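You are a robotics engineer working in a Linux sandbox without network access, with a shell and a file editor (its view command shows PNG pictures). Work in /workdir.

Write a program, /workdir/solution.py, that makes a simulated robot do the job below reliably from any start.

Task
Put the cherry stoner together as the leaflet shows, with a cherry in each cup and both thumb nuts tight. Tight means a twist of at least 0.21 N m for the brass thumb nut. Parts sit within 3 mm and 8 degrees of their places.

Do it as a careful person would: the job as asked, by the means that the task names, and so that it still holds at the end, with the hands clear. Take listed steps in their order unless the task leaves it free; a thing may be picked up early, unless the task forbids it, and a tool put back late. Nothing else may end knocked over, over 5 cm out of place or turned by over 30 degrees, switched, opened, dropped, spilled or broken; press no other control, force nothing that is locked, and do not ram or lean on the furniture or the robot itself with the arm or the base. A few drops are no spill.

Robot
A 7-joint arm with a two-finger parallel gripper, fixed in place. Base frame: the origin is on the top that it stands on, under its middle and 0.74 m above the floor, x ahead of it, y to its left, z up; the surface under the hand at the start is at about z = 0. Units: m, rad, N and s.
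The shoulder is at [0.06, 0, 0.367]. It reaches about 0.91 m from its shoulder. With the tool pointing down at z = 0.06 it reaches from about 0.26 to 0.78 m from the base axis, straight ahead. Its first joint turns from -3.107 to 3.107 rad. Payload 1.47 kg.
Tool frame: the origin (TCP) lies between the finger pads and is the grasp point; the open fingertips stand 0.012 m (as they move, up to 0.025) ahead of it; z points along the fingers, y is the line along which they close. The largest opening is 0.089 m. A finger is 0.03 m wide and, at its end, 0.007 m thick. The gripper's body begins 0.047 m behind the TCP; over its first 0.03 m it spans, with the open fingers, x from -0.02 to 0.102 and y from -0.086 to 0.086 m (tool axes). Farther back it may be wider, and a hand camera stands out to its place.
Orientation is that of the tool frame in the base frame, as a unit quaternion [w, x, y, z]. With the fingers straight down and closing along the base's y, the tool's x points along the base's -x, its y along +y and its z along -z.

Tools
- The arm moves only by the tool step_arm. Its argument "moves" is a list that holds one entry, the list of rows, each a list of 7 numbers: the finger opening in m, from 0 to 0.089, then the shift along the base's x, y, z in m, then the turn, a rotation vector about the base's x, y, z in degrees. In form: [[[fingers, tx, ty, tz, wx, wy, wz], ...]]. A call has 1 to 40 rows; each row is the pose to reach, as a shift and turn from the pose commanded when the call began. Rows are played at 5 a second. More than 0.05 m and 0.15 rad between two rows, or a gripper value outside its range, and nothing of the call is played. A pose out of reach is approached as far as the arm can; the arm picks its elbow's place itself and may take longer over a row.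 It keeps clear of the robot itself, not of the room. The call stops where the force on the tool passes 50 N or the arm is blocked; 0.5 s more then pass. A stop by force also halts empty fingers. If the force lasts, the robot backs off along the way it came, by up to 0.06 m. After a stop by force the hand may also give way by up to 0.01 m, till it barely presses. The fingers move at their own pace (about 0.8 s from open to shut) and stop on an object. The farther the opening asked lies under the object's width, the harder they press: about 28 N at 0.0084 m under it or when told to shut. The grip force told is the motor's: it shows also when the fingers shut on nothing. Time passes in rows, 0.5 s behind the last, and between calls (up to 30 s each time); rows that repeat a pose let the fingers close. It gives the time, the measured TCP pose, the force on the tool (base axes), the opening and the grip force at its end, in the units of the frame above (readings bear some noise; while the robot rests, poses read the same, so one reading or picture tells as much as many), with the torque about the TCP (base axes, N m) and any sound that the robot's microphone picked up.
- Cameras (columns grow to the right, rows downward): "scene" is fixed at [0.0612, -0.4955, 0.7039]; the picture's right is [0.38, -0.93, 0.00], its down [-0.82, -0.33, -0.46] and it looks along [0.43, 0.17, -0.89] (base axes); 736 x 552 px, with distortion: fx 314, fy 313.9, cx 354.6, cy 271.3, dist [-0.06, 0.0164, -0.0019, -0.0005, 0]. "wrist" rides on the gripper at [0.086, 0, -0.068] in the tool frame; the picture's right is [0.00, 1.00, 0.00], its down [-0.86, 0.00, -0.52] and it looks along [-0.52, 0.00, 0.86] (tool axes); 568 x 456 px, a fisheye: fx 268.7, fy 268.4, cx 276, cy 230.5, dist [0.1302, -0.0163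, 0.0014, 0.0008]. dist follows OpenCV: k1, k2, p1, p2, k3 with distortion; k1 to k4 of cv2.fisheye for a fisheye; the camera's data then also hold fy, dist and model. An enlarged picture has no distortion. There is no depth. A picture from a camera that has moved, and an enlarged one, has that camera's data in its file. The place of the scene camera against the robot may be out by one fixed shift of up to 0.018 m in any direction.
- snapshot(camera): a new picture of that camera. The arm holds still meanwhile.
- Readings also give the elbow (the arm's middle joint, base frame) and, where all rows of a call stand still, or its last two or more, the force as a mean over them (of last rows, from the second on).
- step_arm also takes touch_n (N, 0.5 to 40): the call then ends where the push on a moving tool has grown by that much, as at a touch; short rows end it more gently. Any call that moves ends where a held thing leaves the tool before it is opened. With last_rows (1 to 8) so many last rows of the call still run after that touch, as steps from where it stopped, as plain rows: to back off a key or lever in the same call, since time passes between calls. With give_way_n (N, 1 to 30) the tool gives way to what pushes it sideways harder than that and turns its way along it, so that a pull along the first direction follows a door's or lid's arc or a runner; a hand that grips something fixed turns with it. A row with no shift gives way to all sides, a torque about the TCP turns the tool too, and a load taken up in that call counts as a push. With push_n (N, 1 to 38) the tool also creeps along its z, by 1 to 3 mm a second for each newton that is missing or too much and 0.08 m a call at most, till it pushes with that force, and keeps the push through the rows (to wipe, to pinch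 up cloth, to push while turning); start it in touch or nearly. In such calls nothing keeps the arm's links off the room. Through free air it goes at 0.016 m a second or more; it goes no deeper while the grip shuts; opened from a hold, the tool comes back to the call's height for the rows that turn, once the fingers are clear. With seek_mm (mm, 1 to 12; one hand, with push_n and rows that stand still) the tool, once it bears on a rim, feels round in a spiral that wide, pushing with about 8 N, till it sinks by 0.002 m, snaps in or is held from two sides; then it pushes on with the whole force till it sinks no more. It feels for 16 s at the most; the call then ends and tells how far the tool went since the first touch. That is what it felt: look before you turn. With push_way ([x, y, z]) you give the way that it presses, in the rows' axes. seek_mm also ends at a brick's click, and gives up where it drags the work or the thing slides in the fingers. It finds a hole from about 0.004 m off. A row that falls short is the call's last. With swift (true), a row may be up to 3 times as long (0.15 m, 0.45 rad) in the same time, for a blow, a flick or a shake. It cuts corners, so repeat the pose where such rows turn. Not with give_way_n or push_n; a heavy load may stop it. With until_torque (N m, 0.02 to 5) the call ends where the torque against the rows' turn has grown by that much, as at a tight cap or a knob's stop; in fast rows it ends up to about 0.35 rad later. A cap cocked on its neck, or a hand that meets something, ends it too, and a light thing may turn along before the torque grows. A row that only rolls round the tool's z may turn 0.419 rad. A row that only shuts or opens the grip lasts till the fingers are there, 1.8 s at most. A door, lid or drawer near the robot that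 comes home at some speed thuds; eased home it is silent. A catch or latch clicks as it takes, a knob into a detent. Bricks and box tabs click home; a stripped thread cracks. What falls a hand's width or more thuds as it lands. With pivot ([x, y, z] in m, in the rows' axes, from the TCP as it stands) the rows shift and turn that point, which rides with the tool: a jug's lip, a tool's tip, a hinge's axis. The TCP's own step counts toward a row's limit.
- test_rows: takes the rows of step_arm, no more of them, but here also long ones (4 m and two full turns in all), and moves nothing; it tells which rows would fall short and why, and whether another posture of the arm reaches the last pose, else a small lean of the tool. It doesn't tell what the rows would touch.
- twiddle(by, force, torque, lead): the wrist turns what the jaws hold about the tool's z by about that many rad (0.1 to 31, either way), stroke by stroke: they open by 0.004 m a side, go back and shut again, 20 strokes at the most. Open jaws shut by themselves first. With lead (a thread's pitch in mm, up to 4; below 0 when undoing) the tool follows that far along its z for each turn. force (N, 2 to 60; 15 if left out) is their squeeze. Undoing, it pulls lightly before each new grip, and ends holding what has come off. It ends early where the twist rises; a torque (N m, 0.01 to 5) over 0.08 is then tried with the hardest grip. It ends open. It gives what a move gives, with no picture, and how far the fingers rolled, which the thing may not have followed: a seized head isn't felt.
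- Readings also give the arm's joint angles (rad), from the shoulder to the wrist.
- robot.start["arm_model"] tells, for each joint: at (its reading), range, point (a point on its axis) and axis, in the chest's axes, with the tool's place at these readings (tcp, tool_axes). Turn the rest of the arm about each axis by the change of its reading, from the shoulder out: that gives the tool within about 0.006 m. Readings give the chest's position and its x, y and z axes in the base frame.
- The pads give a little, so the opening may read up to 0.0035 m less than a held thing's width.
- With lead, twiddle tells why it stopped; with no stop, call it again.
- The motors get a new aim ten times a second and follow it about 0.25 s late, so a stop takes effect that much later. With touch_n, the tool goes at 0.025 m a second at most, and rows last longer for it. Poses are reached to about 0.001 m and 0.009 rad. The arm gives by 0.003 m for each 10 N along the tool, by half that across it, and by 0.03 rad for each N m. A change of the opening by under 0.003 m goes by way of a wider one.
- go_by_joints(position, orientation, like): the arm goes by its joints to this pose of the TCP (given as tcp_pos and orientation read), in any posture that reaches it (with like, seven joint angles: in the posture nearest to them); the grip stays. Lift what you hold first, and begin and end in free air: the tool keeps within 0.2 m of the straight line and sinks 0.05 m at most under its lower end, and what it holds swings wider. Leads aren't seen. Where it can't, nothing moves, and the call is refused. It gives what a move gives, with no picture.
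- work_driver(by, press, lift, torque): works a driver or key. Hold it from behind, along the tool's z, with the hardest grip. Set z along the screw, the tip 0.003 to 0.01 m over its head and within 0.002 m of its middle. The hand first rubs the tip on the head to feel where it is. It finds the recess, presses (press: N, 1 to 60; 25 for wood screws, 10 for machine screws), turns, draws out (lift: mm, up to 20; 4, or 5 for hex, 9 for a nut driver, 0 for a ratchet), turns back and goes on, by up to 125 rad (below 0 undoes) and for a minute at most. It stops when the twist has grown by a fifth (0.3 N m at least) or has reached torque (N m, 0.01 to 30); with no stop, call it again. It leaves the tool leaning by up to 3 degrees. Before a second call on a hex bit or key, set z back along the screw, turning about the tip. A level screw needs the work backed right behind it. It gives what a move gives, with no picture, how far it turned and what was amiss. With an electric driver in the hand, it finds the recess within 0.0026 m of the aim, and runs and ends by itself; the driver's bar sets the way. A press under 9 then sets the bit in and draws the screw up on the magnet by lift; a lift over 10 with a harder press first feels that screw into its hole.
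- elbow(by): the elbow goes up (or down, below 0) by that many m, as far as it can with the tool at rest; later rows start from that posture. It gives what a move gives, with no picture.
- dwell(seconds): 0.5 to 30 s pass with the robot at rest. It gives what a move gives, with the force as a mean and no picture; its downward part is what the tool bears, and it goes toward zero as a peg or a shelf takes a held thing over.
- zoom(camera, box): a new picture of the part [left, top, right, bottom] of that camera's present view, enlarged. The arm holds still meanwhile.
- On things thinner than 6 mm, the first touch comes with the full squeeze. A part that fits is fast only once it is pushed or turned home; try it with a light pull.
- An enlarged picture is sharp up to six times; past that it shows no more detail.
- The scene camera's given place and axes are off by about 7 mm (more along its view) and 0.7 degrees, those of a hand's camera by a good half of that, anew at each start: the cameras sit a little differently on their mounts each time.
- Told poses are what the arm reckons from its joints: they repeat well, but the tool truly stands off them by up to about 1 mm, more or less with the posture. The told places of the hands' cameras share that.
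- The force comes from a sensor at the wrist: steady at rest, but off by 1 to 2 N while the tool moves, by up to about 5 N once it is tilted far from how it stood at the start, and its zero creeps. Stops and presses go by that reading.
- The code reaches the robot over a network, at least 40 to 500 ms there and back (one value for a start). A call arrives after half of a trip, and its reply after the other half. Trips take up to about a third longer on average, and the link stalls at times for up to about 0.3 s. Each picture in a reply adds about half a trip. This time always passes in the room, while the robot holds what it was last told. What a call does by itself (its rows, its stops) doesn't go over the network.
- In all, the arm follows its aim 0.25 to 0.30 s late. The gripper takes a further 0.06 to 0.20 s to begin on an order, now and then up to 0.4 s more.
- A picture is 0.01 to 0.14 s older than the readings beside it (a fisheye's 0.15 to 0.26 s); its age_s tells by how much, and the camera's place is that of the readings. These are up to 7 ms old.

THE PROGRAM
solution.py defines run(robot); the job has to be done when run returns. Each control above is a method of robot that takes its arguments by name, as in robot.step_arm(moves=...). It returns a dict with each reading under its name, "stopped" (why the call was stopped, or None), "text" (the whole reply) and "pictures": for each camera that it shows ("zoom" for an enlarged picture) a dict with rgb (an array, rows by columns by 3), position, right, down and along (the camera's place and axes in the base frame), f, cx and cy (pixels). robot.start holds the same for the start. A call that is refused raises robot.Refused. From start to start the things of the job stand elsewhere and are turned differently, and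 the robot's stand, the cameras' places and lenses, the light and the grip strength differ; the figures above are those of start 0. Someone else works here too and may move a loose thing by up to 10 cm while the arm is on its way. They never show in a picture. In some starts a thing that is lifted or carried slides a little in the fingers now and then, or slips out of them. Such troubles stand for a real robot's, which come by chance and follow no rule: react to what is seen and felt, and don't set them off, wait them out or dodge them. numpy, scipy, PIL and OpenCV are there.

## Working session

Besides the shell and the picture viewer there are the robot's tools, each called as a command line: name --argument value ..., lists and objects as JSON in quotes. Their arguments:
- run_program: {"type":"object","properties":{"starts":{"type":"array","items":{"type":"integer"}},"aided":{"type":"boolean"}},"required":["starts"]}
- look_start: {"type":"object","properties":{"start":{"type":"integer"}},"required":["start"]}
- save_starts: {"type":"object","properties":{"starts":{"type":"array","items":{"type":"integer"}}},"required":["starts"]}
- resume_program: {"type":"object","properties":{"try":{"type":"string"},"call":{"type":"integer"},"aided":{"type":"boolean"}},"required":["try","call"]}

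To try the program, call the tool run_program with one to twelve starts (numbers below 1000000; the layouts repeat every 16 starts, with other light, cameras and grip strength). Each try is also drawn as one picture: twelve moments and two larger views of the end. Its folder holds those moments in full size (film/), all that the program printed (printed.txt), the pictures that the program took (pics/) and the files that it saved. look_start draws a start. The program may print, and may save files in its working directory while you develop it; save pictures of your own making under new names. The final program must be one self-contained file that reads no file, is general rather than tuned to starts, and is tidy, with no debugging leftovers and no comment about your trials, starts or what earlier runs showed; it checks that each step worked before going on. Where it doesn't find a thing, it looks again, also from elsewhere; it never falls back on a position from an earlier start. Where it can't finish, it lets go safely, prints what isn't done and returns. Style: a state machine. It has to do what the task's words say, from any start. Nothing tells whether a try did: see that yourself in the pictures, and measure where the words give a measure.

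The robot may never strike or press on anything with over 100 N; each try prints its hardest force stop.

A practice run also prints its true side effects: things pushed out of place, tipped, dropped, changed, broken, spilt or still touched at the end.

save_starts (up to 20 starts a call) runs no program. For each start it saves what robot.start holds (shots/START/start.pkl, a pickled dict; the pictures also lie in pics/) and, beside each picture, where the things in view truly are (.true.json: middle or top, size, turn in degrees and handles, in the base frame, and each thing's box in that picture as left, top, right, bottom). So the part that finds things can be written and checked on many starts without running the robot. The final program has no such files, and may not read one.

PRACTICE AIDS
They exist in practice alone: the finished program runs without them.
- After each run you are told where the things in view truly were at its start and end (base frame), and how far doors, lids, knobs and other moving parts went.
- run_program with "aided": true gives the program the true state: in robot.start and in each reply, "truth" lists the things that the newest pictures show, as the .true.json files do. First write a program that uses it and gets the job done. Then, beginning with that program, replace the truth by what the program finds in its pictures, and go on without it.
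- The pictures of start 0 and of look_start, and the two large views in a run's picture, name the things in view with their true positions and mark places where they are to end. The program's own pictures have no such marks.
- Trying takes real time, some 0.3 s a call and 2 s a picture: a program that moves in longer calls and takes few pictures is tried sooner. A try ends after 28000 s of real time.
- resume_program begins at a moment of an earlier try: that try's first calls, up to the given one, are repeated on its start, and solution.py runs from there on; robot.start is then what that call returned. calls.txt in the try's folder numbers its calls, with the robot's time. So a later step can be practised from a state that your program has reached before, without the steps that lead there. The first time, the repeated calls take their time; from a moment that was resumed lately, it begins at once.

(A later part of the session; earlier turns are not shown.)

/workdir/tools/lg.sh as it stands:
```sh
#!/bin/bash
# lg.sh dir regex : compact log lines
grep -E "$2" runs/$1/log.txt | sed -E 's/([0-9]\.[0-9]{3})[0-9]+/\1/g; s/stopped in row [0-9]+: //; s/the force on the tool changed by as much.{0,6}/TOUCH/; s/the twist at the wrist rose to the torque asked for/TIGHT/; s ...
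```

run_program --starts '[112,113,114,115,116,118,120,122,124,125,126,127]'

```text
start 112: the program ran to its end; ended at 1794 s after 975 calls; force stops 0; side effects: none; picture: runs/028_start112/film.png
truly, at the start (base frame, m): white stone tub middle [0.625, -0.074, 0.018], turned 167.0 degrees; white cup plate middle [0.584, -0.38, 0.012], turned 176.0 degrees; ripe cherry middle [0.23, -0.217, 0.014], turned -148.0 degrees; ripe cherry middle [0.187, -0.244, 0.014], turned -81.0 degrees; ripe cherry middle [0.145, -0.27, 0.014], turned -14.0 degrees; ripe cherry middle [0.206, -0.171, 0.014], turned 53.0 degrees; ripe cherry middle [0.16, -0.197, 0.014], turned 120.0 degrees; ripe cherry middle [0.115, -0.225, 0.014], turned -173.0 degrees; clear splash guard middle [0.772, -0.411, 0.014], turned -175.0 degrees; red punch head middle [0.316, -0.387, 0.038], turned 175.0 degrees; coil spring middle [0.103, -0.468, 0.007], turned 9.0 degrees; coil spring middle [0.151, -0.491, 0.025], turned 150.0 degrees; brass thumb nut middle [0.481, -0.222, 0.018], turned 123.0 degrees; brass thumb nut middle [0.13, -0.161, 0.008], turned 20.0 degrees; shallow cherry dish middle [0.174, -0.221, 0.006], turned -149.0 degrees; stoner leaflet middle [0.475, -0.565, 0.133], turned 178.0 degrees
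truly, at the end (base frame, m): white stone tub middle [0.441, -0.225, 0.028], turned -180.0 degrees; white cup plate middle [0.44, -0.226, 0.058], turned -180.0 degrees; ripe cherry middle [0.402, -0.246, 0.062], turned -129.0 degrees; ripe cherry middle [0.44, -0.246, 0.062], turned -26.0 degrees; ripe cherry middle [0.478, -0.246, 0.062], turned 22.0 degrees; ripe cherry middle [0.402, -0.206, 0.062], turned 90.0 degrees; ripe cherry middle [0.44, -0.206, 0.062], turned 154.0 degrees; ripe cherry middle [0.478, -0.206, 0.063], turned 123.0 degrees; clear splash guard middle [0.44, -0.226, 0.066], turned 180.0 degrees; red punch head middle [0.441, -0.226, 0.121], turned -180.0 degrees; coil spring middle [0.352, -0.224, 0.095], turned 38.0 degrees; brass thumb nut middle [0.352, -0.225, 0.135], turned 8.0 degrees; brass thumb nut middle [0.528, -0.225, 0.135], turned 25.0 degrees; shallow cherry dish middle [0.174, -0.221, 0.006], turned -149.0 degrees
The stoner is put together and both nuts are tight.

start 113: the program ran to its end; ended at 1560 s after 879 calls; force stops 0; side effects: none; picture: runs/028_start113/film.png
truly, at the start (base frame, m): white stone tub middle [0.552, 0.302, 0.018], turned -69.0 degrees; white cup plate middle [0.621, 0.082, 0.012], turned 33.0 degrees; ripe cherry middle [0.336, -0.068, 0.014], turned -135.0 degrees; ripe cherry middle [0.301, -0.105, 0.014], turned -68.0 degrees; ripe cherry middle [0.266, -0.14, 0.014], turned -1.0 degrees; ripe cherry middle [0.302, -0.029, 0.014], turned 66.0 degrees; ripe cherry middle [0.264, -0.065, 0.014], turned 133.0 degrees; ripe cherry middle [0.227, -0.103, 0.014], turned -160.0 degrees; clear splash guard middle [0.786, 0.2, 0.014], turned -128.0 degrees; red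 punch head middle [0.442, -0.087, 0.038], turned -139.0 degrees; coil spring middle [0.464, -0.177, 0.025], turned 170.0 degrees; coil spring middle [0.469, 0.012, 0.007], turned -137.0 degrees; brass thumb nut middle [0.412, -0.277, 0.008], turned -61.0 degrees; brass thumb nut middle [0.255, 0.017, 0.008], turned -146.0 degrees; peg board middle [0.338, -0.228, 0.013], turned -135.0 degrees; stoner leaflet middle [0.685, -0.134, 0.133], turned -135.0 degrees
truly, at the end (base frame, m): white stone tub middle [0.435, 0.117, 0.028], turned -135.0 degrees; white cup plate middle [0.435, 0.117, 0.058], turned 45.0 degrees; ripe cherry middle [0.395, 0.104, 0.062], turned -155.0 degrees; ripe cherry middle [0.42, 0.131, 0.062], turned -13.0 degrees; ripe cherry middle [0.448, 0.157, 0.063], turned 68.0 degrees; clear splash guard middle [0.435, 0.118, 0.066], turned 45.0 degrees; red punch head middle [0.435, 0.117, 0.121], turned -135.0 degrees; coil spring middle [0.496, 0.179, 0.095], turned -116.0 degrees; coil spring middle [0.372, 0.054, 0.095], turned 169.0 degrees; brass thumb nut middle [0.373, 0.054, 0.135], turned -95.0 degrees; brass thumb nut middle [0.497, 0.179, 0.135], turned -112.0 degrees; shallow cherry dish middle [0.283, -0.085, 0.006], turned -135.0 degrees
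The stoner is put together and both nuts are tight.

start 114: the program ran to its end; ended at 1721 s after 916 calls; force stops 0; side effects: none; picture: runs/028_start114/film.png
truly, at the start (base frame, m): white stone tub middle [0.667, -0.172, 0.018], turned -23.0 degrees; white cup plate middle [0.563, -0.315, 0.012], turned 174.0 degrees; ripe cherry middle [0.229, -0.239, 0.014], turned 169.0 degrees; ripe cherry middle [0.179, -0.23, 0.014], turned -124.0 degrees; ripe cherry middle [0.13, -0.22, 0.014], turned -57.0 degrees; ripe cherry middle [0.242, -0.189, 0.014], turned 10.0 degrees; ripe cherry middle [0.191, -0.177, 0.014], turned 77.0 degrees; ripe cherry middle [0.139, -0.167, 0.014], turned 144.0 degrees; clear splash guard middle [0.756, -0.373, 0.014], turned -179.0 degrees; red punch head middle [0.348, -0.299, 0.038], turned 97.0 degrees; coil spring middle [0.056, -0.409, 0.025], turned 166.0 degrees; coil spring middle [0.122, -0.374, 0.037], turned -75.0 degrees; brass thumb nut middle [0.004, -0.385, 0.008], turned 91.0 degrees; brass thumb nut middle [0.256, -0.377, 0.008], turned 63.0 degrees; shallow cherry dish middle [0.185, -0.204, 0.006], turned 168.0 degrees; stoner leaflet middle [0.444, -0.52, 0.133], turned -179.0 degrees
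truly, at the end (base frame, m): white stone tub middle [0.44, -0.175, 0.028], turned -1.0 degrees; white cup plate middle [0.441, -0.174, 0.058], turned 180.0 degrees; ripe cherry middle [0.403, -0.195, 0.063], turned 40.0 degrees; ripe cherry middle [0.442, -0.195, 0.062], turned 157.0 degrees; ripe cherry middle [0.48, -0.194, 0.063], turned -149.0 degrees; clear splash guard middle [0.441, -0.175, 0.066], turned -180.0 degrees; red punch head middle [0.44, -0.175, 0.121], turned -180.0 degrees; coil spring middle [0.351, -0.175, 0.095], turned -143.0 degrees; brass thumb nut middle [0.528, -0.175, 0.135], turned 114.0 degrees; brass thumb nut middle [0.352, -0.175, 0.135], turned 153.0 degrees; shallow cherry dish middle [0.185, -0.204, 0.006], turned 168.0 degrees; stoner leaflet middle [0.444, -0.52, 0.133], turned -179.0 degrees; peg board middle [0.163, -0.39, 0.013], turned 176.0 degrees; cherry glaze bottle middle [-0.005, -0.24, 0.064], turned -172.0 degrees
The stoner is put together and both nuts are tight.

start 115: the program ran to its end; ended at 1741 s after 1031 calls; force stops 0; side effects: none; picture: runs/028_start115/film.png
truly, at the start (base frame, m): white stone tub middle [0.69, -0.198, 0.018], turned 85.0 degrees; white cup plate middle [0.544, -0.376, 0.012], turned -177.0 degrees; ripe cherry middle [0.2, -0.242, 0.014], turned 171.0 degrees; ripe cherry middle [0.149, -0.235, 0.014], turned -122.0 degrees; ripe cherry middle [0.1, -0.227, 0.014], turned -55.0 degrees; ripe cherry middle [0.21, -0.191, 0.014], turned 12.0 degrees; ripe cherry middle [0.159, -0.182, 0.014], turned 79.0 degrees; ripe cherry middle [0.107, -0.174, 0.014], turned 146.0 degrees; clear splash guard middle [0.747, -0.417, 0.014], turned -169.0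 degrees; red punch head middle [0.315, -0.396, 0.038], turned -176.0 degrees; coil spring middle [0.004, -0.371, 0.025], turned 27.0 degrees; coil spring middle [0.379, -0.312, 0.007], turned 179.0 degrees; brass thumb nut middle [0.406, -0.204, 0.018], turned 144.0 degrees; brass thumb nut middle [0.086, -0.511, 0.008], turned 107.0 degrees; stoner leaflet middle [0.44, -0.554, 0.133], turned -177.0 degrees
truly, at the end (base frame, m): white stone tub middle [0.441, -0.226, 0.028], turned 180.0 degrees; white cup plate middle [0.441, -0.225, 0.058], turned -180.0 degrees; ripe cherry middle [0.478, -0.245, 0.062], turned 21.0 degrees; ripe cherry middle [0.402, -0.246, 0.063], turned -12.0 degrees; ripe cherry middle [0.441, -0.245, 0.062], turned 154.0 degrees; clear splash guard middle [0.441, -0.225, 0.066], turned -179.0 degrees; red punch head middle [0.44, -0.225, 0.121], turned -180.0 degrees; brass thumb nut middle [0.352, -0.225, 0.135], turned -172.0 degrees; brass thumb nut middle [0.528, -0.225, 0.135], turned 108.0 degrees; stoner leaflet middle [0.44, -0.554, 0.133], turned -177.0 degrees; shallow cherry dish middle [0.154, -0.209, 0.006], turned 171.0 degrees; peg board middle [0.128, -0.4, 0.013], turned -180.0 degrees; cherry glaze bottle middle [-0.005, -0.29, 0.064], turned -172.0 degrees
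The stoner is put together and both nuts are tight.

start 116: the program ran to its end; ended at 1445 s after 886 calls; force stops 0; side effects: none; picture: runs/028_start116/film.png
truly, at the start (base frame, m): white stone tub middle [0.698, -0.077, 0.018], turned -146.0 degrees; white cup plate middle [0.549, -0.381, 0.012], turned 171.0 degrees; ripe cherry middle [0.208, -0.221, 0.014], turned -171.0 degrees; ripe cherry middle [0.158, -0.229, 0.014], turned -104.0 degrees; ripe cherry middle [0.108, -0.237, 0.014], turned -37.0 degrees; ripe cherry middle [0.203, -0.169, 0.014], turned 30.0 degrees; ripe cherry middle [0.151, -0.175, 0.014], turned 97.0 degrees; ripe cherry middle [0.099, -0.183, 0.014], turned 164.0 degrees; clear splash guard middle [0.726, -0.311, 0.014], turned 95.0 degrees; red punch head middle [0.315, -0.367, 0.038], turned -180.0 degrees; coil spring middle [0.085, -0.327, 0.025], turned -170.0 degrees; coil spring middle [0.416, -0.432, 0.025], turned 104.0 degrees; brass thumb nut middle [0.366, -0.292, 0.009], turned -22.0 degrees; brass thumb nut middle [0.235, -0.442, 0.008], turned 151.0 degrees
truly, at the end (base frame, m): white stone tub middle [0.441, -0.225, 0.028], turned -180.0 degrees; white cup plate middle [0.441, -0.225, 0.058], turned -180.0 degrees; ripe cherry middle [0.403, -0.245, 0.062], turned -110.0 degrees; ripe cherry middle [0.44, -0.245, 0.062], turned -34.0 degrees; ripe cherry middle [0.479, -0.245, 0.062], turned 25.0 degrees; ripe cherry middle [0.403, -0.205, 0.062], turned 78.0 degrees; ripe cherry middle [0.441, -0.205, 0.063], turned 146.0 degrees; ripe cherry middle [0.48, -0.204, 0.063], turned -157.0 degrees; clear splash guard middle [0.441, -0.225, 0.066], turned 0.0 degrees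; red punch head middle [0.44, -0.225, 0.121], turned 180.0 degrees; coil spring middle [0.353, -0.225, 0.095], turned -139.0 degrees; brass thumb nut middle [0.528, -0.225, 0.135], turned 179.0 degrees; brass thumb nut middle [0.352, -0.225, 0.135], turned -117.0 degrees; shallow cherry dish middle [0.154, -0.202, 0.006], turned -172.0 degrees
The stoner is put together and both nuts are tight.

start 118: the program ran to its end; ended at 1633 s after 878 calls; force stops 0; side effects: none; picture: runs/028_start118/film.png
truly, at the start (base frame, m): white stone tub middle [0.611, 0.359, 0.018], turned -15.0 degrees; white cup plate middle [0.663, 0.144, 0.012], turned -134.0 degrees; ripe cherry middle [0.314, 0.002, 0.014], turned -102.0 degrees; ripe cherry middle [0.305, -0.048, 0.014], turned -35.0 degrees; ripe cherry middle [0.295, -0.097, 0.014], turned 32.0 degrees; ripe cherry middle [0.264, 0.015, 0.014], turned 99.0 degrees; ripe cherry middle [0.252, -0.036, 0.014], turned 166.0 degrees; ripe cherry middle [0.241, -0.087, 0.014], turned -127.0 degrees; clear splash guard middle [0.813, 0.259, 0.014], turned 129.0 degrees; red punch head middle [0.466, -0.008, 0.038], turned -41.0 degrees; coil spring middle [0.45, -0.286, 0.025], turned -43.0 degrees; coil spring middle [0.386, -0.225, 0.025], turned 43.0 degrees; brass thumb nut middle [0.497, -0.221, 0.008], turned -86.0 degrees; brass thumb nut middle [0.358, -0.285, 0.008], turned -57.0 degrees; peg board middle [0.404, -0.168, 0.013], turned -122.0 degrees; stoner leaflet middle [0.724, -0.064, 0.133], turned -136.0 degrees
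truly, at the end (base frame, m): white stone tub middle [0.471, 0.152, 0.028], turned 45.0 degrees; white cup plate middle [0.471, 0.152, 0.058], turned -135.0 degrees; ripe cherry middle [0.458, 0.111, 0.062], turned -67.0 degrees; ripe cherry middle [0.484, 0.138, 0.063], turned 6.0 degrees; ripe cherry middle [0.512, 0.164, 0.062], turned 66.0 degrees; ripe cherry middle [0.431, 0.139, 0.062], turned 120.0 degrees; ripe cherry middle [0.457, 0.166, 0.063], turned -173.0 degrees; ripe cherry middle [0.484, 0.194, 0.063], turned 174.0 degrees; clear splash guard middle [0.471, 0.153, 0.066], turned 45.0 degrees; red punch head middle [0.47, 0.152, 0.121], turned 45.0 degrees; coil spring middle [0.408, 0.091, 0.095], turned 1.0 degrees; coil spring middle [0.533, 0.215, 0.095], turned 102.0 degrees; brass thumb nut middle [0.408, 0.09, 0.135], turned 42.0 degrees; brass thumb nut middle [0.533, 0.214, 0.135], turned -83.0 degrees; stoner leaflet middle [0.724, -0.064, 0.133], turned -136.0 degrees; shallow cherry dish middle [0.279, -0.042, 0.006], turned -102.0 degrees
The stoner is put together and both nuts are tight.

start 120: the program ran to its end; ended at 1621 s after 946 calls; force stops 0; side effects: none; picture: runs/028_start120/film.png
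truly, at the start (base frame, m): white stone tub middle [0.725, -0.11, 0.018], turned -55.0 degrees; white cup plate middle [0.629, -0.385, 0.012], turned 7.0 degrees; ripe cherry middle [0.244, -0.211, 0.014], turned 153.0 degrees; ripe cherry middle [0.198, -0.19, 0.014], turned -140.0 degrees; ripe cherry middle [0.154, -0.167, 0.014], turned -73.0 degrees; ripe cherry middle [0.27, -0.167, 0.014], turned -6.0 degrees; ripe cherry middle [0.224, -0.142, 0.014], turned 61.0 degrees; ripe cherry middle [0.177, -0.118, 0.014], turned 128.0 degrees; clear splash guard middle [0.815, -0.36, 0.014], turned -70.0 degrees; red punch head middle [0.383, -0.355, 0.038], turned 154.0 degrees; coil spring middle [0.206, -0.472, 0.025], turned 3.0 degrees; coil spring middle [0.245, -0.503, 0.025], turned -67.0 degrees; brass thumb nut middle [0.154, -0.415, 0.01], turned 124.0 degrees; brass thumb nut middle [0.064, -0.412, 0.008], turned -155.0 degrees; shallow cherry dish middle [0.211, -0.166, 0.006], turned 153.0 degrees
truly, at the end (base frame, m): white stone tub middle [0.49, -0.224, 0.028], turned 0.0 degrees; white cup plate middle [0.49, -0.225, 0.058], turned 0.0 degrees; ripe cherry middle [0.453, -0.205, 0.062], turned -113.0 degrees; ripe cherry middle [0.49, -0.205, 0.062], turned 18.0 degrees; ripe cherry middle [0.529, -0.205, 0.062], turned 3.0 degrees; ripe cherry middle [0.452, -0.246, 0.062], turned -13.0 degrees; ripe cherry middle [0.49, -0.246, 0.062], turned 160.0 degrees; ripe cherry middle [0.529, -0.246, 0.063], turned 108.0 degrees; clear splash guard middle [0.491, -0.225, 0.066], turned 0.0 degrees; red punch head middle [0.491, -0.225, 0.121], turned -180.0 degrees; coil spring middle [0.402, -0.225, 0.095], turned -94.0 degrees; brass thumb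 nut middle [0.578, -0.225, 0.135], turned -85.0 degrees; brass thumb nut middle [0.402, -0.225, 0.135], turned -149.0 degrees; shallow cherry dish middle [0.211, -0.166, 0.006], turned 153.0 degrees
The stoner is put together and both nuts are tight.

start 122: the program ran to its end; ended at 2707 s after 1079 calls; force stops 1, the hardest at 50 N; side effects: none; picture: runs/028_start122/film.png
truly, at the start (base frame, m): white stone tub middle [0.751, -0.095, 0.018], turned 149.0 degrees; white cup plate middle [0.595, -0.347, 0.012], turned 180.0 degrees; ripe cherry middle [0.273, -0.172, 0.014], turned 179.0 degrees; ripe cherry middle [0.222, -0.172, 0.014], turned -114.0 degrees; ripe cherry middle [0.172, -0.171, 0.014], turned -47.0 degrees; ripe cherry middle [0.276, -0.12, 0.014], turned 20.0 degrees; ripe cherry middle [0.224, -0.118, 0.014], turned 87.0 degrees; ripe cherry middle [0.171, -0.117, 0.014], turned 154.0 degrees; clear splash guard middle [0.786, -0.316, 0.014], turned -59.0 degrees; red punch head middle [0.346, -0.333, 0.038], turned 179.0 degrees; coil spring middle [0.215, -0.409, 0.025], turned 19.0 degrees; coil spring middle [0.451, -0.403, 0.025], turned 72.0 degrees; brass thumb nut middle [0.374, -0.155, 0.011], turned 139.0 degrees; brass thumb nut middle [0.195, -0.066, 0.008], turned 64.0 degrees
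truly, at the end (base frame, m): white stone tub middle [0.49, -0.175, 0.028], turned 179.0 degrees; white cup plate middle [0.489, -0.175, 0.059], turned 180.0 degrees; ripe cherry middle [0.452, -0.194, 0.063], turned -111.0 degrees; ripe cherry middle [0.489, -0.195, 0.063], turned -26.0 degrees; ripe cherry middle [0.527, -0.195, 0.064], turned 23.0 degrees; clear splash guard middle [0.489, -0.175, 0.067], turned 0.0 degrees; red punch head middle [0.489, -0.175, 0.122], turned -180.0 degrees; coil spring middle [0.402, -0.175, 0.095], turned 88.0 degrees; coil spring middle [0.578, -0.174, 0.098], turned -19.0 degrees; brass thumb nut middle [0.402, -0.175, 0.135], turned 124.0 degrees; brass thumb nut middle [0.577, -0.175, 0.138], turned -167.0 degrees; stoner leaflet middle [0.49, -0.529, 0.133], turned 180.0 degrees
Stopped, since the time ran out. Not done: nut

start 124: the program ran to its end; ended at 1569 s after 902 calls; force stops 0; side effects: none; picture: runs/028_start124/film.png
truly, at the start (base frame, m): white stone tub middle [0.622, -0.007, 0.018], turned 84.0 degrees; white cup plate middle [0.539, -0.319, 0.012], turned 179.0 degrees; ripe cherry middle [0.245, -0.245, 0.014], turned 174.0 degrees; ripe cherry middle [0.195, -0.241, 0.014], turned -119.0 degrees; ripe cherry middle [0.145, -0.235, 0.014], turned -52.0 degrees; ripe cherry middle [0.254, -0.194, 0.014], turned 15.0 degrees; ripe cherry middle [0.202, -0.187, 0.014], turned 82.0 degrees; ripe cherry middle [0.15, -0.181, 0.014], turned 149.0 degrees; clear splash guard middle [0.741, -0.375, 0.014], turned 139.0 degrees; red punch head middle [0.316, -0.334, 0.038], turned 180.0 degrees; coil spring middle [0.277, -0.405, 0.025], turned 144.0 degrees; coil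 spring middle [0.034, -0.39, 0.025], turned 89.0 degrees; brass thumb nut middle [0.213, -0.1, 0.008], turned -11.0 degrees; brass thumb nut middle [0.152, -0.096, 0.008], turned 93.0 degrees
truly, at the end (base frame, m): white stone tub middle [0.441, -0.175, 0.028], turned 0.0 degrees; white cup plate middle [0.44, -0.175, 0.058], turned -180.0 degrees; ripe cherry middle [0.402, -0.155, 0.062], turned -24.0 degrees; ripe cherry middle [0.44, -0.156, 0.063], turned 5.0 degrees; ripe cherry middle [0.478, -0.156, 0.063], turned 4.0 degrees; ripe cherry middle [0.402, -0.196, 0.062], turned 1.0 degrees; ripe cherry middle [0.441, -0.195, 0.062], turned 164.0 degrees; ripe cherry middle [0.479, -0.195, 0.062], turned -139.0 degrees; clear splash guard middle [0.441, -0.176, 0.066], turned 0.0 degrees; red punch head middle [0.441, -0.175, 0.121], turned -180.0 degrees; coil spring middle [0.352, -0.175, 0.095], turned -171.0 degrees; brass thumb nut middle [0.528, -0.175, 0.135], turned -17.0 degrees; brass thumb nut middle [0.352, -0.175, 0.135], turned -16.0 degrees; shallow cherry dish middle [0.198, -0.214, 0.006], turned 173.0 degrees
The stoner is put together and both nuts are tight.

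start 125: the program ran to its end; ended at 1845 s after 1064 calls; force stops 0; side effects: none; picture: runs/028_start125/film.png
truly, at the start (base frame, m): white stone tub middle [0.796, -0.094, 0.018], turned 38.0 degrees; white cup plate middle [0.633, -0.373, 0.012], turned -179.0 degrees; ripe cherry middle [0.335, -0.283, 0.014], turned -180.0 degrees; ripe cherry middle [0.284, -0.284, 0.014], turned -113.0 degrees; ripe cherry middle [0.234, -0.284, 0.014], turned -46.0 degrees; ripe cherry middle [0.338, -0.231, 0.014], turned 21.0 degrees; ripe cherry middle [0.285, -0.23, 0.014], turned 88.0 degrees; ripe cherry middle [0.233, -0.23, 0.014], turned 155.0 degrees; clear splash guard middle [0.825, -0.329, 0.014], turned -59.0 degrees; red punch head middle [0.412, -0.381, 0.038], turned 177.0 degrees; coil spring middle [0.544, -0.294, 0.025], turned -20.0 degrees; coil spring middle [0.423, -0.273, 0.007], turned 6.0 degrees; brass thumb nut middle [0.259, -0.16, 0.008], turned -166.0 degrees; brass thumb nut middle [0.259, -0.503, 0.008], turned 116.0 degrees; shallow cherry dish middle [0.285, -0.257, 0.006], turned 180.0 degrees; cherry glaze bottle middle [0.095, -0.29, 0.064], turned -172.0 degrees
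truly, at the end (base frame, m): white stone tub middle [0.539, -0.224, 0.028], turned 0.0 degrees; white cup plate middle [0.54, -0.226, 0.058], turned -180.0 degrees; ripe cherry middle [0.502, -0.247, 0.062], turned 16.0 degrees; ripe cherry middle [0.54, -0.246, 0.062], turned 160.0 degrees; ripe cherry middle [0.579, -0.246, 0.062], turned -171.0 degrees; clear splash guard middle [0.541, -0.227, 0.066], turned -180.0 degrees; red punch head middle [0.54, -0.225, 0.121], turned -180.0 degrees; coil spring middle [0.451, -0.225, 0.095], turned -142.0 degrees; brass thumb nut middle [0.628, -0.225, 0.135], turned -174.0 degrees; brass thumb nut middle [0.452, -0.225, 0.135], turned 71.0 degrees; stoner leaflet middle [0.527, -0.557, 0.133], turned 176.0 degrees; shallow cherry dish middle [0.285, -0.257, 0.006], turned 180.0 degrees; peg board middle [0.228, -0.4, 0.013], turned -180.0 degrees; cherry glaze bottle middle [0.095, -0.29, 0.064], turned -172.0 degrees
The stoner is put together and both nuts are tight.

start 126: the program ran to its end; ended at 1608 s after 1049 calls; force stops 0; side effects: none; picture: runs/028_start126/film.png
truly, at the start (base frame, m): white stone tub middle [0.719, -0.228, 0.018], turned -132.0 degrees; white cup plate middle [0.542, -0.39, 0.012], turned -172.0 degrees; ripe cherry middle [0.226, -0.296, 0.014], turned 173.0 degrees; ripe cherry middle [0.175, -0.291, 0.014], turned -120.0 degrees; ripe cherry middle [0.126, -0.285, 0.014], turned -53.0 degrees; ripe cherry middle [0.235, -0.244, 0.014], turned 14.0 degrees; ripe cherry middle [0.183, -0.237, 0.014], turned 81.0 degrees; ripe cherry middle [0.131, -0.231, 0.014], turned 148.0 degrees; clear splash guard middle [0.751, -0.403, 0.014], turned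 -111.0 degrees; red punch head middle [0.31, -0.375, 0.038], turned 180.0 degrees; coil spring middle [0.385, -0.231, 0.035], turned 113.0 degrees; coil spring middle [0.319, -0.29, 0.025], turned -160.0 degrees; brass thumb nut middle [0.29, -0.448, 0.008], turned -149.0 degrees; brass thumb nut middle [0.251, -0.159, 0.008], turned -136.0 degrees
truly, at the end (base frame, m): white stone tub middle [0.441, -0.224, 0.028], turned -180.0 degrees; white cup plate middle [0.44, -0.226, 0.058], turned -180.0 degrees; ripe cherry middle [0.402, -0.206, 0.062], turned -34.0 degrees; ripe cherry middle [0.44, -0.206, 0.063], turned -44.0 degrees; ripe cherry middle [0.478, -0.206, 0.063], turned 45.0 degrees; ripe cherry middle [0.402, -0.246, 0.062], turned -8.0 degrees; ripe cherry middle [0.441, -0.245, 0.063], turned 161.0 degrees; ripe cherry middle [0.479, -0.245, 0.062], turned 149.0 degrees; clear splash guard middle [0.44, -0.226, 0.066], turned -180.0 degrees; red punch head middle [0.441, -0.225, 0.121], turned -180.0 degrees; coil spring middle [0.353, -0.225, 0.095], turned -133.0 degrees; brass thumb nut middle [0.352, -0.225, 0.135], turned 28.0 degrees; brass thumb nut middle [0.528, -0.225, 0.135], turned -123.0 degrees; shallow cherry dish middle [0.179, -0.264, 0.006], turned 173.0 degrees
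The stoner is put together and both nuts are tight.

start 127: the program did not end by itself; ended at 91 s after 82 calls; force stops 0; side effects: none; picture: runs/028_start127/film.png
truly, at the start (base frame, m): white stone tub middle [0.66, -0.005, 0.018], turned -21.0 degrees; white cup plate middle [0.584, -0.325, 0.012], turned -172.0 degrees; ripe cherry middle [0.319, -0.144, 0.014], turned 153.0 degrees; ripe cherry middle [0.273, -0.122, 0.014], turned -140.0 degrees; ripe cherry middle [0.229, -0.099, 0.014], turned -73.0 degrees; ripe cherry middle [0.345, -0.099, 0.014], turned -6.0 degrees; ripe cherry middle [0.299, -0.074, 0.014], turned 61.0 degrees; ripe cherry middle [0.252, -0.05, 0.014], turned 128.0 degrees; clear splash guard middle [0.798, -0.315, 0.014], turned -172.0 degrees; red punch head middle [0.36, -0.325, 0.038], turned 180.0 degrees; coil spring middle [0.093, -0.447, 0.025], turned 121.0 degrees; coil spring middle [0.356, -0.258, 0.025], turned -93.0 degrees; brass thumb nut middle [0.056, -0.353, 0.008], turned -94.0 degrees; brass thumb nut middle [0.349, -0.393, 0.008], turned -30.0 degrees; shallow cherry dish middle [0.286, -0.098, 0.006], turned 153.0 degrees
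truly, at the end (base frame, m): white stone tub middle [0.66, -0.005, 0.018], turned -21.0 degrees; white cup plate middle [0.584, -0.325, 0.012], turned -172.0 degrees; ripe cherry middle [0.319, -0.144, 0.014], turned 153.0 degrees; ripe cherry middle [0.273, -0.122, 0.014], turned -140.0 degrees; ripe cherry middle [0.229, -0.099, 0.014], turned -73.0 degrees; ripe cherry middle [0.345, -0.099, 0.014], turned -6.0 degrees; ripe cherry middle [0.299, -0.074, 0.014], turned 61.0 degrees; ripe cherry middle [0.252, -0.05, 0.014], turned 128.0 degrees; clear splash guard middle [0.798, -0.315, 0.014], turned -172.0 degrees; red punch head middle [0.36, -0.325, 0.038], turned 180.0 degrees; coil spring middle [0.093, -0.447, 0.025], turned 121.0 degrees; coil spring middle [0.356, -0.258, 0.025], turned -93.0 degrees; brass thumb nut middle [0.056, -0.353, 0.008], turned -94.0 degrees; brass thumb nut middle [0.349, -0.393, 0.008], turned -30.0 degrees
```

```bash
cd /workdir; ls runs/028_start127; cat runs/028_start127/printed.txt | tail -5; tail -3 runs/028_start127/log.txt; tail -2 runs/028_start127/trace.txt | cut -c1-200; dmesg 2>/dev/null | tail -5; cat /sys/fs/cgroup/memory.events /sys/fs/cgroup/memory.peak /sys/fs/cgroup/memory.max 2>/dev/null; free -m; for d in runs/028_start*; do echo "== $d"; grep -h SETBACK $d/log.txt | cut -c1-170; done; grep -h "tipped" runs/028_start*/log.txt | cut -c1-110
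```

```text
calls.txt
film
film.png
log.txt
pics
printed.txt
solution.py
start.pkl
states
trace.txt
views
[9s v1] > calibrate None False call 7
[41s v8] base 0.8029 [0.49, -0.1743, -0.0] 0.1799 [0.2908, -3.4695, 2.4861, -0.1294, -1.2681, 2.8222, -0.0, -0.0732, -0.3869, -0.8533, 0.5337, 1.999, 0.0]
[41s v8] > survey None False call 28
81 dwell   {'seconds': 0.5} -> 91s [544.1,51.6,382.8] F[0.0,-0.1,-0.2] T[0.02,0.0,0.0] gap 88.8 0.1N  
82 zoom   {'camera': 'wrist','box': [126,0,426,300]}
               total        used        free      shared  buff/cache   available
Mem:            3984         388        3139          13         707        3596
Swap:              0           0           0
== runs/028_start112
[852s v113] SETBACK check spring the spring does not sit right [0.4417, -0.294, 0.3081] 
== runs/028_start113
[705s v102] SETBACK reach spring the spring does not lie as it did [0.2611, 0.2171, 0.0747] 
[713s v102] SETBACK locate spring a move was stopped: the arm fell short of its path [0.23, 0.1985, 0.1371] 
[792s v112] SETBACK locate spring the spring is not where it was seen [0.1936, 0.2699, 0.2561] 
== runs/028_start114
[277s v43] SETBACK reach plate the hand met something on its way to the plate [0.5647, -0.3157, 0.0414] 
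[1285s v142] SETBACK locate nut the nut is not where it was seen [-0.2085, -0.0311, 0.2568] 
[1311s v148] SETBACK locate nut the nut is not where it was seen [0.04, -0.3308, 0.2592] 
== runs/028_start115
[158s v31] SETBACK carry nut a move was stopped: stopped in row 3: the held thing left the tool; the commanded pose is now the measured one [0.4092, -0.1875, 0.1025] 
== runs/028_start116
[128s v29] SETBACK reach nut the hand met something on its way to the nut [0.3618, -0.3011, 0.0705] 
[154s v32] SETBACK reach nut the hand met something on its way to the nut [0.3672, -0.3028, 0.069] 
[180s v35] SETBACK reach nut the hand met something on its way to the nut [0.3736, -0.2996, 0.0699] 
== runs/028_start118
== runs/028_start120
[1004s v133] SETBACK plan nut there is no way to grip the nut [0.3234, 0.0629, 0.2559] 
== runs/028_start122
[263s v45] SETBACK carry plate a move was stopped: stopped in row 1: the held thing left the tool; the commanded pose is now the measured one [0.5454, -0.2506, 0.0951] 
[1321s v159] SETBACK locate nut the nut is not where it was seen [0.3037, 0.1177, 0.2558] 
[1367s v168] SETBACK carry nut a move was stopped: stopped in row 7: the held thing left the tool; the commanded pose is now the measured one [0.4853, -0.0578, 0.0772] 
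[1405s v176] SETBACK reach nut the nut does not lie as it did [0.4417, 0.0367, 0.027] 
[1418s v178] SETBACK locate nut the nut is not where it was seen [0.4042, -0.0671, 0.256] 
[1840s v189] SETBACK check nut a move was stopped: the arm fell short of its path [0.5771, -0.1545, 0.2193] 
[2697s v201] SETBACK check nut a move was stopped: the arm fell short of its path [0.5639, -0.191, 0.215] 
== runs/028_start124
== runs/028_start125
[165s v31] SETBACK carry spring a move was stopped: stopped in row 2: the held thing left the tool; the commanded pose is now the measured one [0.5663, -0.0493, 0.0969] 
[192s v37] SETBACK plan spring there is no way to grip the spring [0.3216, -0.3235, 0.2559] 
[815s v112] SETBACK carry guard a move was stopped: stopped in row 1: the held thing left the tool; the commanded pose is now the measured one [0.6215, -0.0754, 0.0876] 
[1379s v161] SETBACK carry nut a move was stopped: stopped in row 8: the held thing left the tool; the commanded pose is now the measured one [0.3329, -0.3995, 0.2004] 
== runs/028_start126
[218s v41] SETBACK reach tub the tub does not lie as it did [0.6866, -0.2011, 0.0988] 
[309s v52] SETBACK check tub the tub does not sit right [0.3475, -0.2864, 0.2689] 
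== runs/028_start127
[227s v38]   tipped [-1, -1] [1.0061, 0.1088, 3.8875] [-1.2, 0.3, -0.1] [-0.04, 0.01, -0.1] 
[762s v102]   tipped [-1, 1] [-0.6329, -0.6948, 1.6785] [-0.3, -0.1, -0.7] [0.06, -0.07, 0.0] 
[229s v39]   tipped [1, 1] [-0.1578, 0.1097, 2.8557] [0.1, -0.1, -0.3] [0.03, 0.02, 0.01] 
[680s v97]   tipped [-1, 1] [-0.1175, 0.4147, 1.4705] [-0.5, -0.3, -0.2] [0.04, -0.09, 0.01] 
[245s v38]   tipped [1, -1] [0.1797, 0.0497, 3.7775] [0.2, -0.8, -0.1] [0.09, 0.03, 0.01] 
[812s v105]   tipped [1, 1] [0.3036, 0.0464, 2.2911] [0.2, -0.4, -0.1] [0.08, 0.04, -0.01] 
[337s v54]   tipped [1, 1] [-1.4131, -1.1356, 7.96] [-1.8, 3.0, 4.2] [0.04, -0.08, -0.06] stopped in row 14: t
[354s v55]   tipped [-1, 1] [1.0848, -0.4373, 3.8603] [-1.2, -0.1, 0.2] [-0.07, -0.03, 0.03] 
[856s v119]   tipped [1, 1] [0.4937, 0.3928, 2.2004] [-0.4, 0.8, 0.0] [-0.11, -0.07, 0.0] 
[277s v47]   tipped [1, 1] [0.4511, -0.0182, 3.6086] [0.0, 0.4, -0.3] [-0.02, -0.01, 0.01] 
[705s v105]   tipped [1, 1] [1.1087, -0.2401, 1.8814] [0.1, 0.6, 0.1] [-0.07, 0.02, 0.02] 
[240s v38]   tipped [-1, 1] [0.7109, 0.554, 4.3418] [-0.3, -1.2, -0.3] [0.06, 0.01, 0.05] 
[788s v102]   tipped [1, 1] [0.1709, 0.7962, 1.6442] [-1.2, -0.4, -0.3] [-0.07, -0.07, -0.1] 
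[181s v32]   tipped [1, 1] [-1.3772, -0.212, 3.7412] [0.3, 0.0, -0.7] [-0.02, -0.01, -0.03] 
[728s v99]   tipped [-1, -1] [0.45, -0.0699, 1.1983] [0.1, 0.5, -0.9] [-0.06, 0.01, -0.02] 
[217s v38]   tipped [-1, 1] [0.0539, -0.0254, 4.3124] [-0.4, 0.7, -0.3] [0.01, -0.04, 0.09] 
[838s v117]   tipped [1, -1] [-0.4475, 0.6449, 2.7382] [-0.4, -0.8, -0.4] [0.08, -0.05, 0.01] 
[178s v32]   tipped [1, 1] [0.0153, 1.3679, 3.9849] [-0.3, 0.2, -0.5] [0.0, -0.04, 0.01] 
[685s v96]   tipped [1, 1] [0.1848, 0.9489, 1.9997] [-0.1, -0.5, -0.1] [0.11, 0.01, 0.01] 
[318s v49]   tipped [-1, 1] [-1.3679, 0.801, 3.5933] [0.6, -0.6, 0.2] [-0.07, -0.03, 0.01] 
[894s v122]   tipped [-1, 1] [-0.1102, -0.1672, 1.8464] [0.6, -0.2, 0.3] [0.05, 0.08, 0.0] 
[282s v48]   tipped [1, 1] [1.8851, 0.7155, 7.587] [-2.2, 2.3, 10.6] [0.12, 0.43, -0.05] 
[298s v50]   tipped [1, 1] [2.2428, 0.3365, 7.315] [0.7, 0.0, 7.7] [0.11, 0.45, -0.06] 
[398s v64]   tipped [1, 1] [0.6709, -0.3016, 4.2273] [-1.7, -0.3, 0.1] [0.12, -0.03, -0.01] 
[872s v128]   tipped [1, 1] [0.411, -0.1623, 2.2516] [0.1, -0.4, -0.1] [0.07, 0.02, -0.01] 
```

```bash
cd /workdir && tools/lg.sh 028_start122 'sits|lowered|seek|twiddle|SETBACK|tipped|free|level' 170 | grep -v "cherry" | tail -90
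```

```text
[164s v32] lowered [0.295,-0.457,0.280] [0.3,0.8,0.7] [-0.09,-0.04,0.04] TOUCH0
[217s v38] tipped [-1,1] [0.053,-0.025,4.312] [-0.4,0.7,-0.3] [0.01,-0.04,0.09] 
[219s v38] lowered [-0.142,-0.023,0.010] [-0.6,0.5,0.5] [0.03,-0.02,0.06] TOUCH
[229s v40] level [0.78,0.61]
[229s v40] free 0.781 0.833 [0.332,-0.300,-0.036] 0.318
[229s v40] sits tub True 0.781 [0.378,-0.208,-0.0] 0.0 
[263s v45] SETBACK carry plate a move was stopped: the held thing left the tool
[330s v55] lowered [1.298,0.003,1.020] [0.0,0.1,-0.2] [0.0,-0.06,-0.01] TOUCH7
[381s v61] lowered [-0.292,-0.621,81.502] [-0.1,0.0,-1.4] [0.05,0.02,0.01] TOUCH7
[393s v61] seek [-0.087,-0.202,1.847] 
[395s v61] lowered [-0.087,-0.302,0.047] [-0.1,-0.2,0.0] [0.02,0.03,-0.01] TOUCH7
[405s v63] free 0.803 0.837 [-0.219,-0.424,0.898] 0.133
[405s v63] sits plate True 0.803 [-0.120,-0.313,0.0] 0.0 
[450s v68] lowered [0.541,0.680,0.814] [-0.3,-0.2,-0.1] [0.01,-0.03,-0.01] 22.5
[460s v70] free 0.649 0.828 [-0.014,-0.348,1.454] 0.0
[504s v75] lowered [0.487,-0.530,0.443] [-0.2,-0.2,-0.3] [0.03,0.01,0.0] 21.5
[516s v77] free 0.719 0.873 [0.213,-0.238,2.287] 0.0
[559s v82] lowered [0.239,0.463,1.274] [-0.1,-0.4,0.2] [0.05,0.0,-0.01] 21.3
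[569s v84] free 0.684 0.75 [-0.136,0.049,0.692] 0.0
[619s v89] lowered [-0.474,0.636,2.302] [-0.1,-0.5,0.0] [0.06,0.01,-0.01] 21.5
[628s v91] free 0.701 0.7 [-0.728,-1.198,0.189] 0.0
[679s v96] lowered [0.488,-0.451,0.408] [-0.3,-0.4,0.3] [0.06,-0.02,-0.01] 21.5
[689s v98] free 0.714 0.875 [-0.458,-0.653,0.939] 0.0
[734s v103] lowered [-0.211,0.664,1.149] [-0.2,-0.5,0.1] [0.06,-0.02,0.0] 21.5
[743s v105] free 0.775 0.828 [0.048,-0.400,0.95] 0.0
[788s v111] lowered [0.853,0.389,0.532] [-0.7,-0.8,2.1] [0.13,0.06,0.08] 2.7
[838s v117] tipped [1,-1] [-0.447,0.644,2.738] [-0.4,-0.8,-0.4] [0.08,-0.05,0.01] 
[840s v117] lowered [-0.847,-0.354,-0.062] [-0.2,-0.2,0.2] [-0.04,0.05,-0.01] TOUCH
[849s v119] level [0.86,0.61]
[849s v119] sits guard True 0.861 [-1.045,-1.024,-0.0] 0.0 
[899s v125] lowered [0.556,0.634,0.008] [-0.4,-0.5,0.5] [0.04,-0.06,-0.01] TOUCH
[909s v127] free 0.914 0.934 [0.809,0.372,0.657] 0.533
[909s v127] sits spring True 0.914 [0.810,0.346,0.0] 0.0 
[955s v133] lowered [0.018,0.257,0.645] [-1.0,-0.2,0.3] [0.06,0.0,-0.01] TOUCH
[966s v135] free 0.830 0.930 [-0.276,-0.785,-0.625] 0.289
[966s v135] sits spring True 0.830 [-0.247,-0.728,-0.0] 0.0 
[1006s v141] lowered [0.224,-0.478,0.767] [-0.4,-0.6,-2.0] [0.05,-0.02,-0.01] TOUCH
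[1017s v143] free 0.912 0.918 [0.269,-0.294,0.622] 0.323
[1017s v143] sits head True 0.912 [0.317,-0.572,0.0] 0.0 
[1060s v149] lowered [-0.772,0.257,-0.162] [0.3,-0.2,0.2] [0.01,-0.01,-0.02] TOUCH5
[1127s v149] twiddle 25 0.07 18.326 0.158
[1188s v149] twiddle 25 0.07 15.708 0.155
[1222s v149] twiddle 25 0.07 3.194 the torque asked for 0.153
[1246s v149] twiddle -4.5 0.29 -4.503 0.155
[1256s v151] free 0.546 0.860 [-0.058,-0.161,1.762] 0.440
[1256s v151] sits nut True 0.860 [-0.058,-0.161,1.762] 0.440 
[1307s v157] lowered [0.675,-0.436,0.201] [1.1,-2.0,1.9] [0.06,0.12,0.21] TOUCH0
[1321s v159] SETBACK locate nut the nut is not where it was seen [0.303,0.117,0.255] 
[1367s v168] SETBACK carry nut a move was stopped: the held thing left the tool
[1405s v176] SETBACK reach nut the nut does not lie as it did [0.441,0.036,0.027] 
[1418s v178] SETBACK locate nut the nut is not where it was seen [0.404,-0.067,0.256] 
[1480s v189] lowered [0.066,0.024,6.058] [-0.3,-0.7,0.5] [0.07,-0.09,-0.04] TOUCH3
[1484s v189] seek [2.677,-0.368,-8.448] it sank and bears again,or is held from two sides
[1484s v189] lowered [2.677,-0.368,-8.448] [-1.0,-0.6,1.6] [0.05,-0.07,-0.05] it sank and bears again,or is held from t 29.3
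[1547s v189] twiddle 25 0.29 19.024 0.159
[1576s v189] twiddle 25 0.29 3.142 grip shut on nothing 0.163
[1638s v189] twiddle 25 0.29 18.85 0.165
[1707s v189] twiddle 25 0.29 15.708 0.165
[1772s v189] twiddle 25 0.25 12.566 0.164
[1835s v189] twiddle 25 0.23 15.708 0.166
[1840s v189] SETBACK check nut a move was stopped: the arm fell short of its path [0.577,-0.154,0.219] 
[1939s v193] twiddle 25 0.29 19.024 0.156
[2001s v193] twiddle 25 0.29 15.708 0.157
[2064s v193] twiddle 25 0.29 15.708 0.158
[2126s v193] twiddle 25 0.29 15.708 0.158
[2188s v193] twiddle 25 0.25 15.708 0.159
[2239s v193] twiddle 25 0.23 9.425 grip shut on nothing 0.163
[2248s v195] free 0.642 0.734 [-0.622,-0.232,-3.946] 2.596
[2248s v195] sits nut True 0.642 [0.197,1.117,-0.0] 0.0 
[2294s v197] twiddle 25 0.29 5.166 the torque asked for 0.153
[2306s v199] free 0.869 0.890 [-0.046,-0.477,0.255] 0.619
[2306s v199] sits nut True 0.869 [-0.113,-0.463,0.0] 0.0 
[2388s v201] twiddle 25 0.29 19.024 0.155
[2449s v201] twiddle 25 0.29 15.708 0.156
[2510s v201] twiddle 25 0.29 15.708 0.157
[2570s v201] twiddle 25 0.29 15.708 0.159
[2631s v201] twiddle 25 0.25 15.708 0.160
[2692s v201] twiddle 25 0.23 15.708 0.162
[2697s v201] SETBACK check nut a move was stopped: the arm fell short of its path [0.563,-0.191,0.215] 
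```

View /workdir/runs/028_start122/film.png

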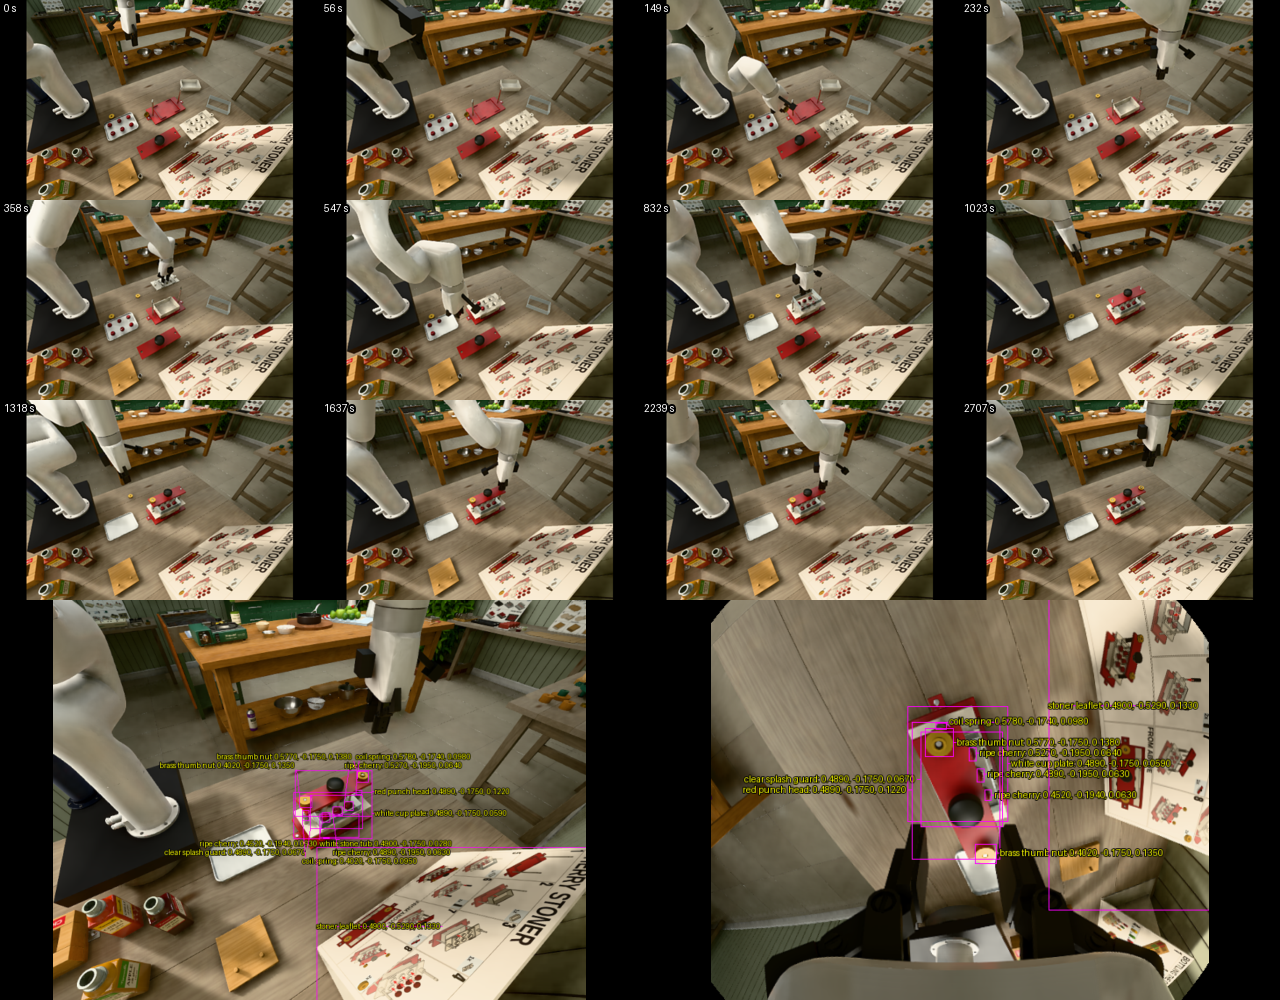

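```bash
cd /workdir && wc -l src/* && grep -n "def \|^class " src/g_machine.py | head -80 && grep -n "TIGHT_TWISTS\|MOST_SECONDS" -r src
```

```text
   336 src/a_geom.py
   233 src/b_view.py
   190 src/c_find.py
   212 src/d_arm.py
   349 src/e_scene.py
   214 src/f_plan.py
   497 src/g_machine.py
    49 src/y_debug.py
  2080 total
5:class Slot:
12:    def __init__(self, kind, place, hover, release=0.0, short=3.0, ridge=0.0):
17:def leaflet_steps():
32:class Assembly:
35:    def __init__(self, robot):
41:    def run(self):
56:    def find_base(self):
75:    def calibrate(self):
92:    def survey(self):
98:    def frame_of(self, slot):
101:    def open_slots(self, kind):
104:    def goals(self):
112:    def crowds_base(self, thing):
116:    def choose(self):
140:    def locate(self):
148:    def workable_grip(self, frame, goals):
162:    def plan(self):
183:    def confirm(self, view):
198:    def reach(self):
210:    def grasp(self):
238:    def lift(self):
250:    def still_holds(self):
260:    def has_slid(self):
281:    def seat(self):
285:    def hover(self):
288:    def targets(self, room):
302:    def carry(self):
316:    def lower(self):
327:    def back_up(self):
333:    def put_down(self):
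342:    def cornered(self, corner, height, offset, tilt):
352:    def tip_into_pocket(self, attempt):
370:    def slide_down_posts(self):
385:    def insert(self):
397:    def push_home(self):
403:    def tighten(self):
412:    def release(self):
422:    def check(self):
442:    def vacate(self, slot):
448:    def recover(self):
472:    def inspect(self):
479:    def give_up(self):
494:def run(robot):
src/d_arm.py:6:MOST_SECONDS = 2700
src/d_arm.py:97:        self.deadline = robot.start["t"] + MOST_SECONDS
src/g_machine.py:27:SNUG_TWISTS, TIGHT_TWISTS = (0.07,) * 6, (0.29,) * 4 + (0.25, 0.23)
src/g_machine.py:406:        fast = any(self.arm.twiddle(25, twist) for twist in (SNUG_TWISTS if alone else TIGHT_TWISTS))
src/g_machine.py:408:            self.arm.twiddle(-4.5, TIGHT_TWISTS[0])
```

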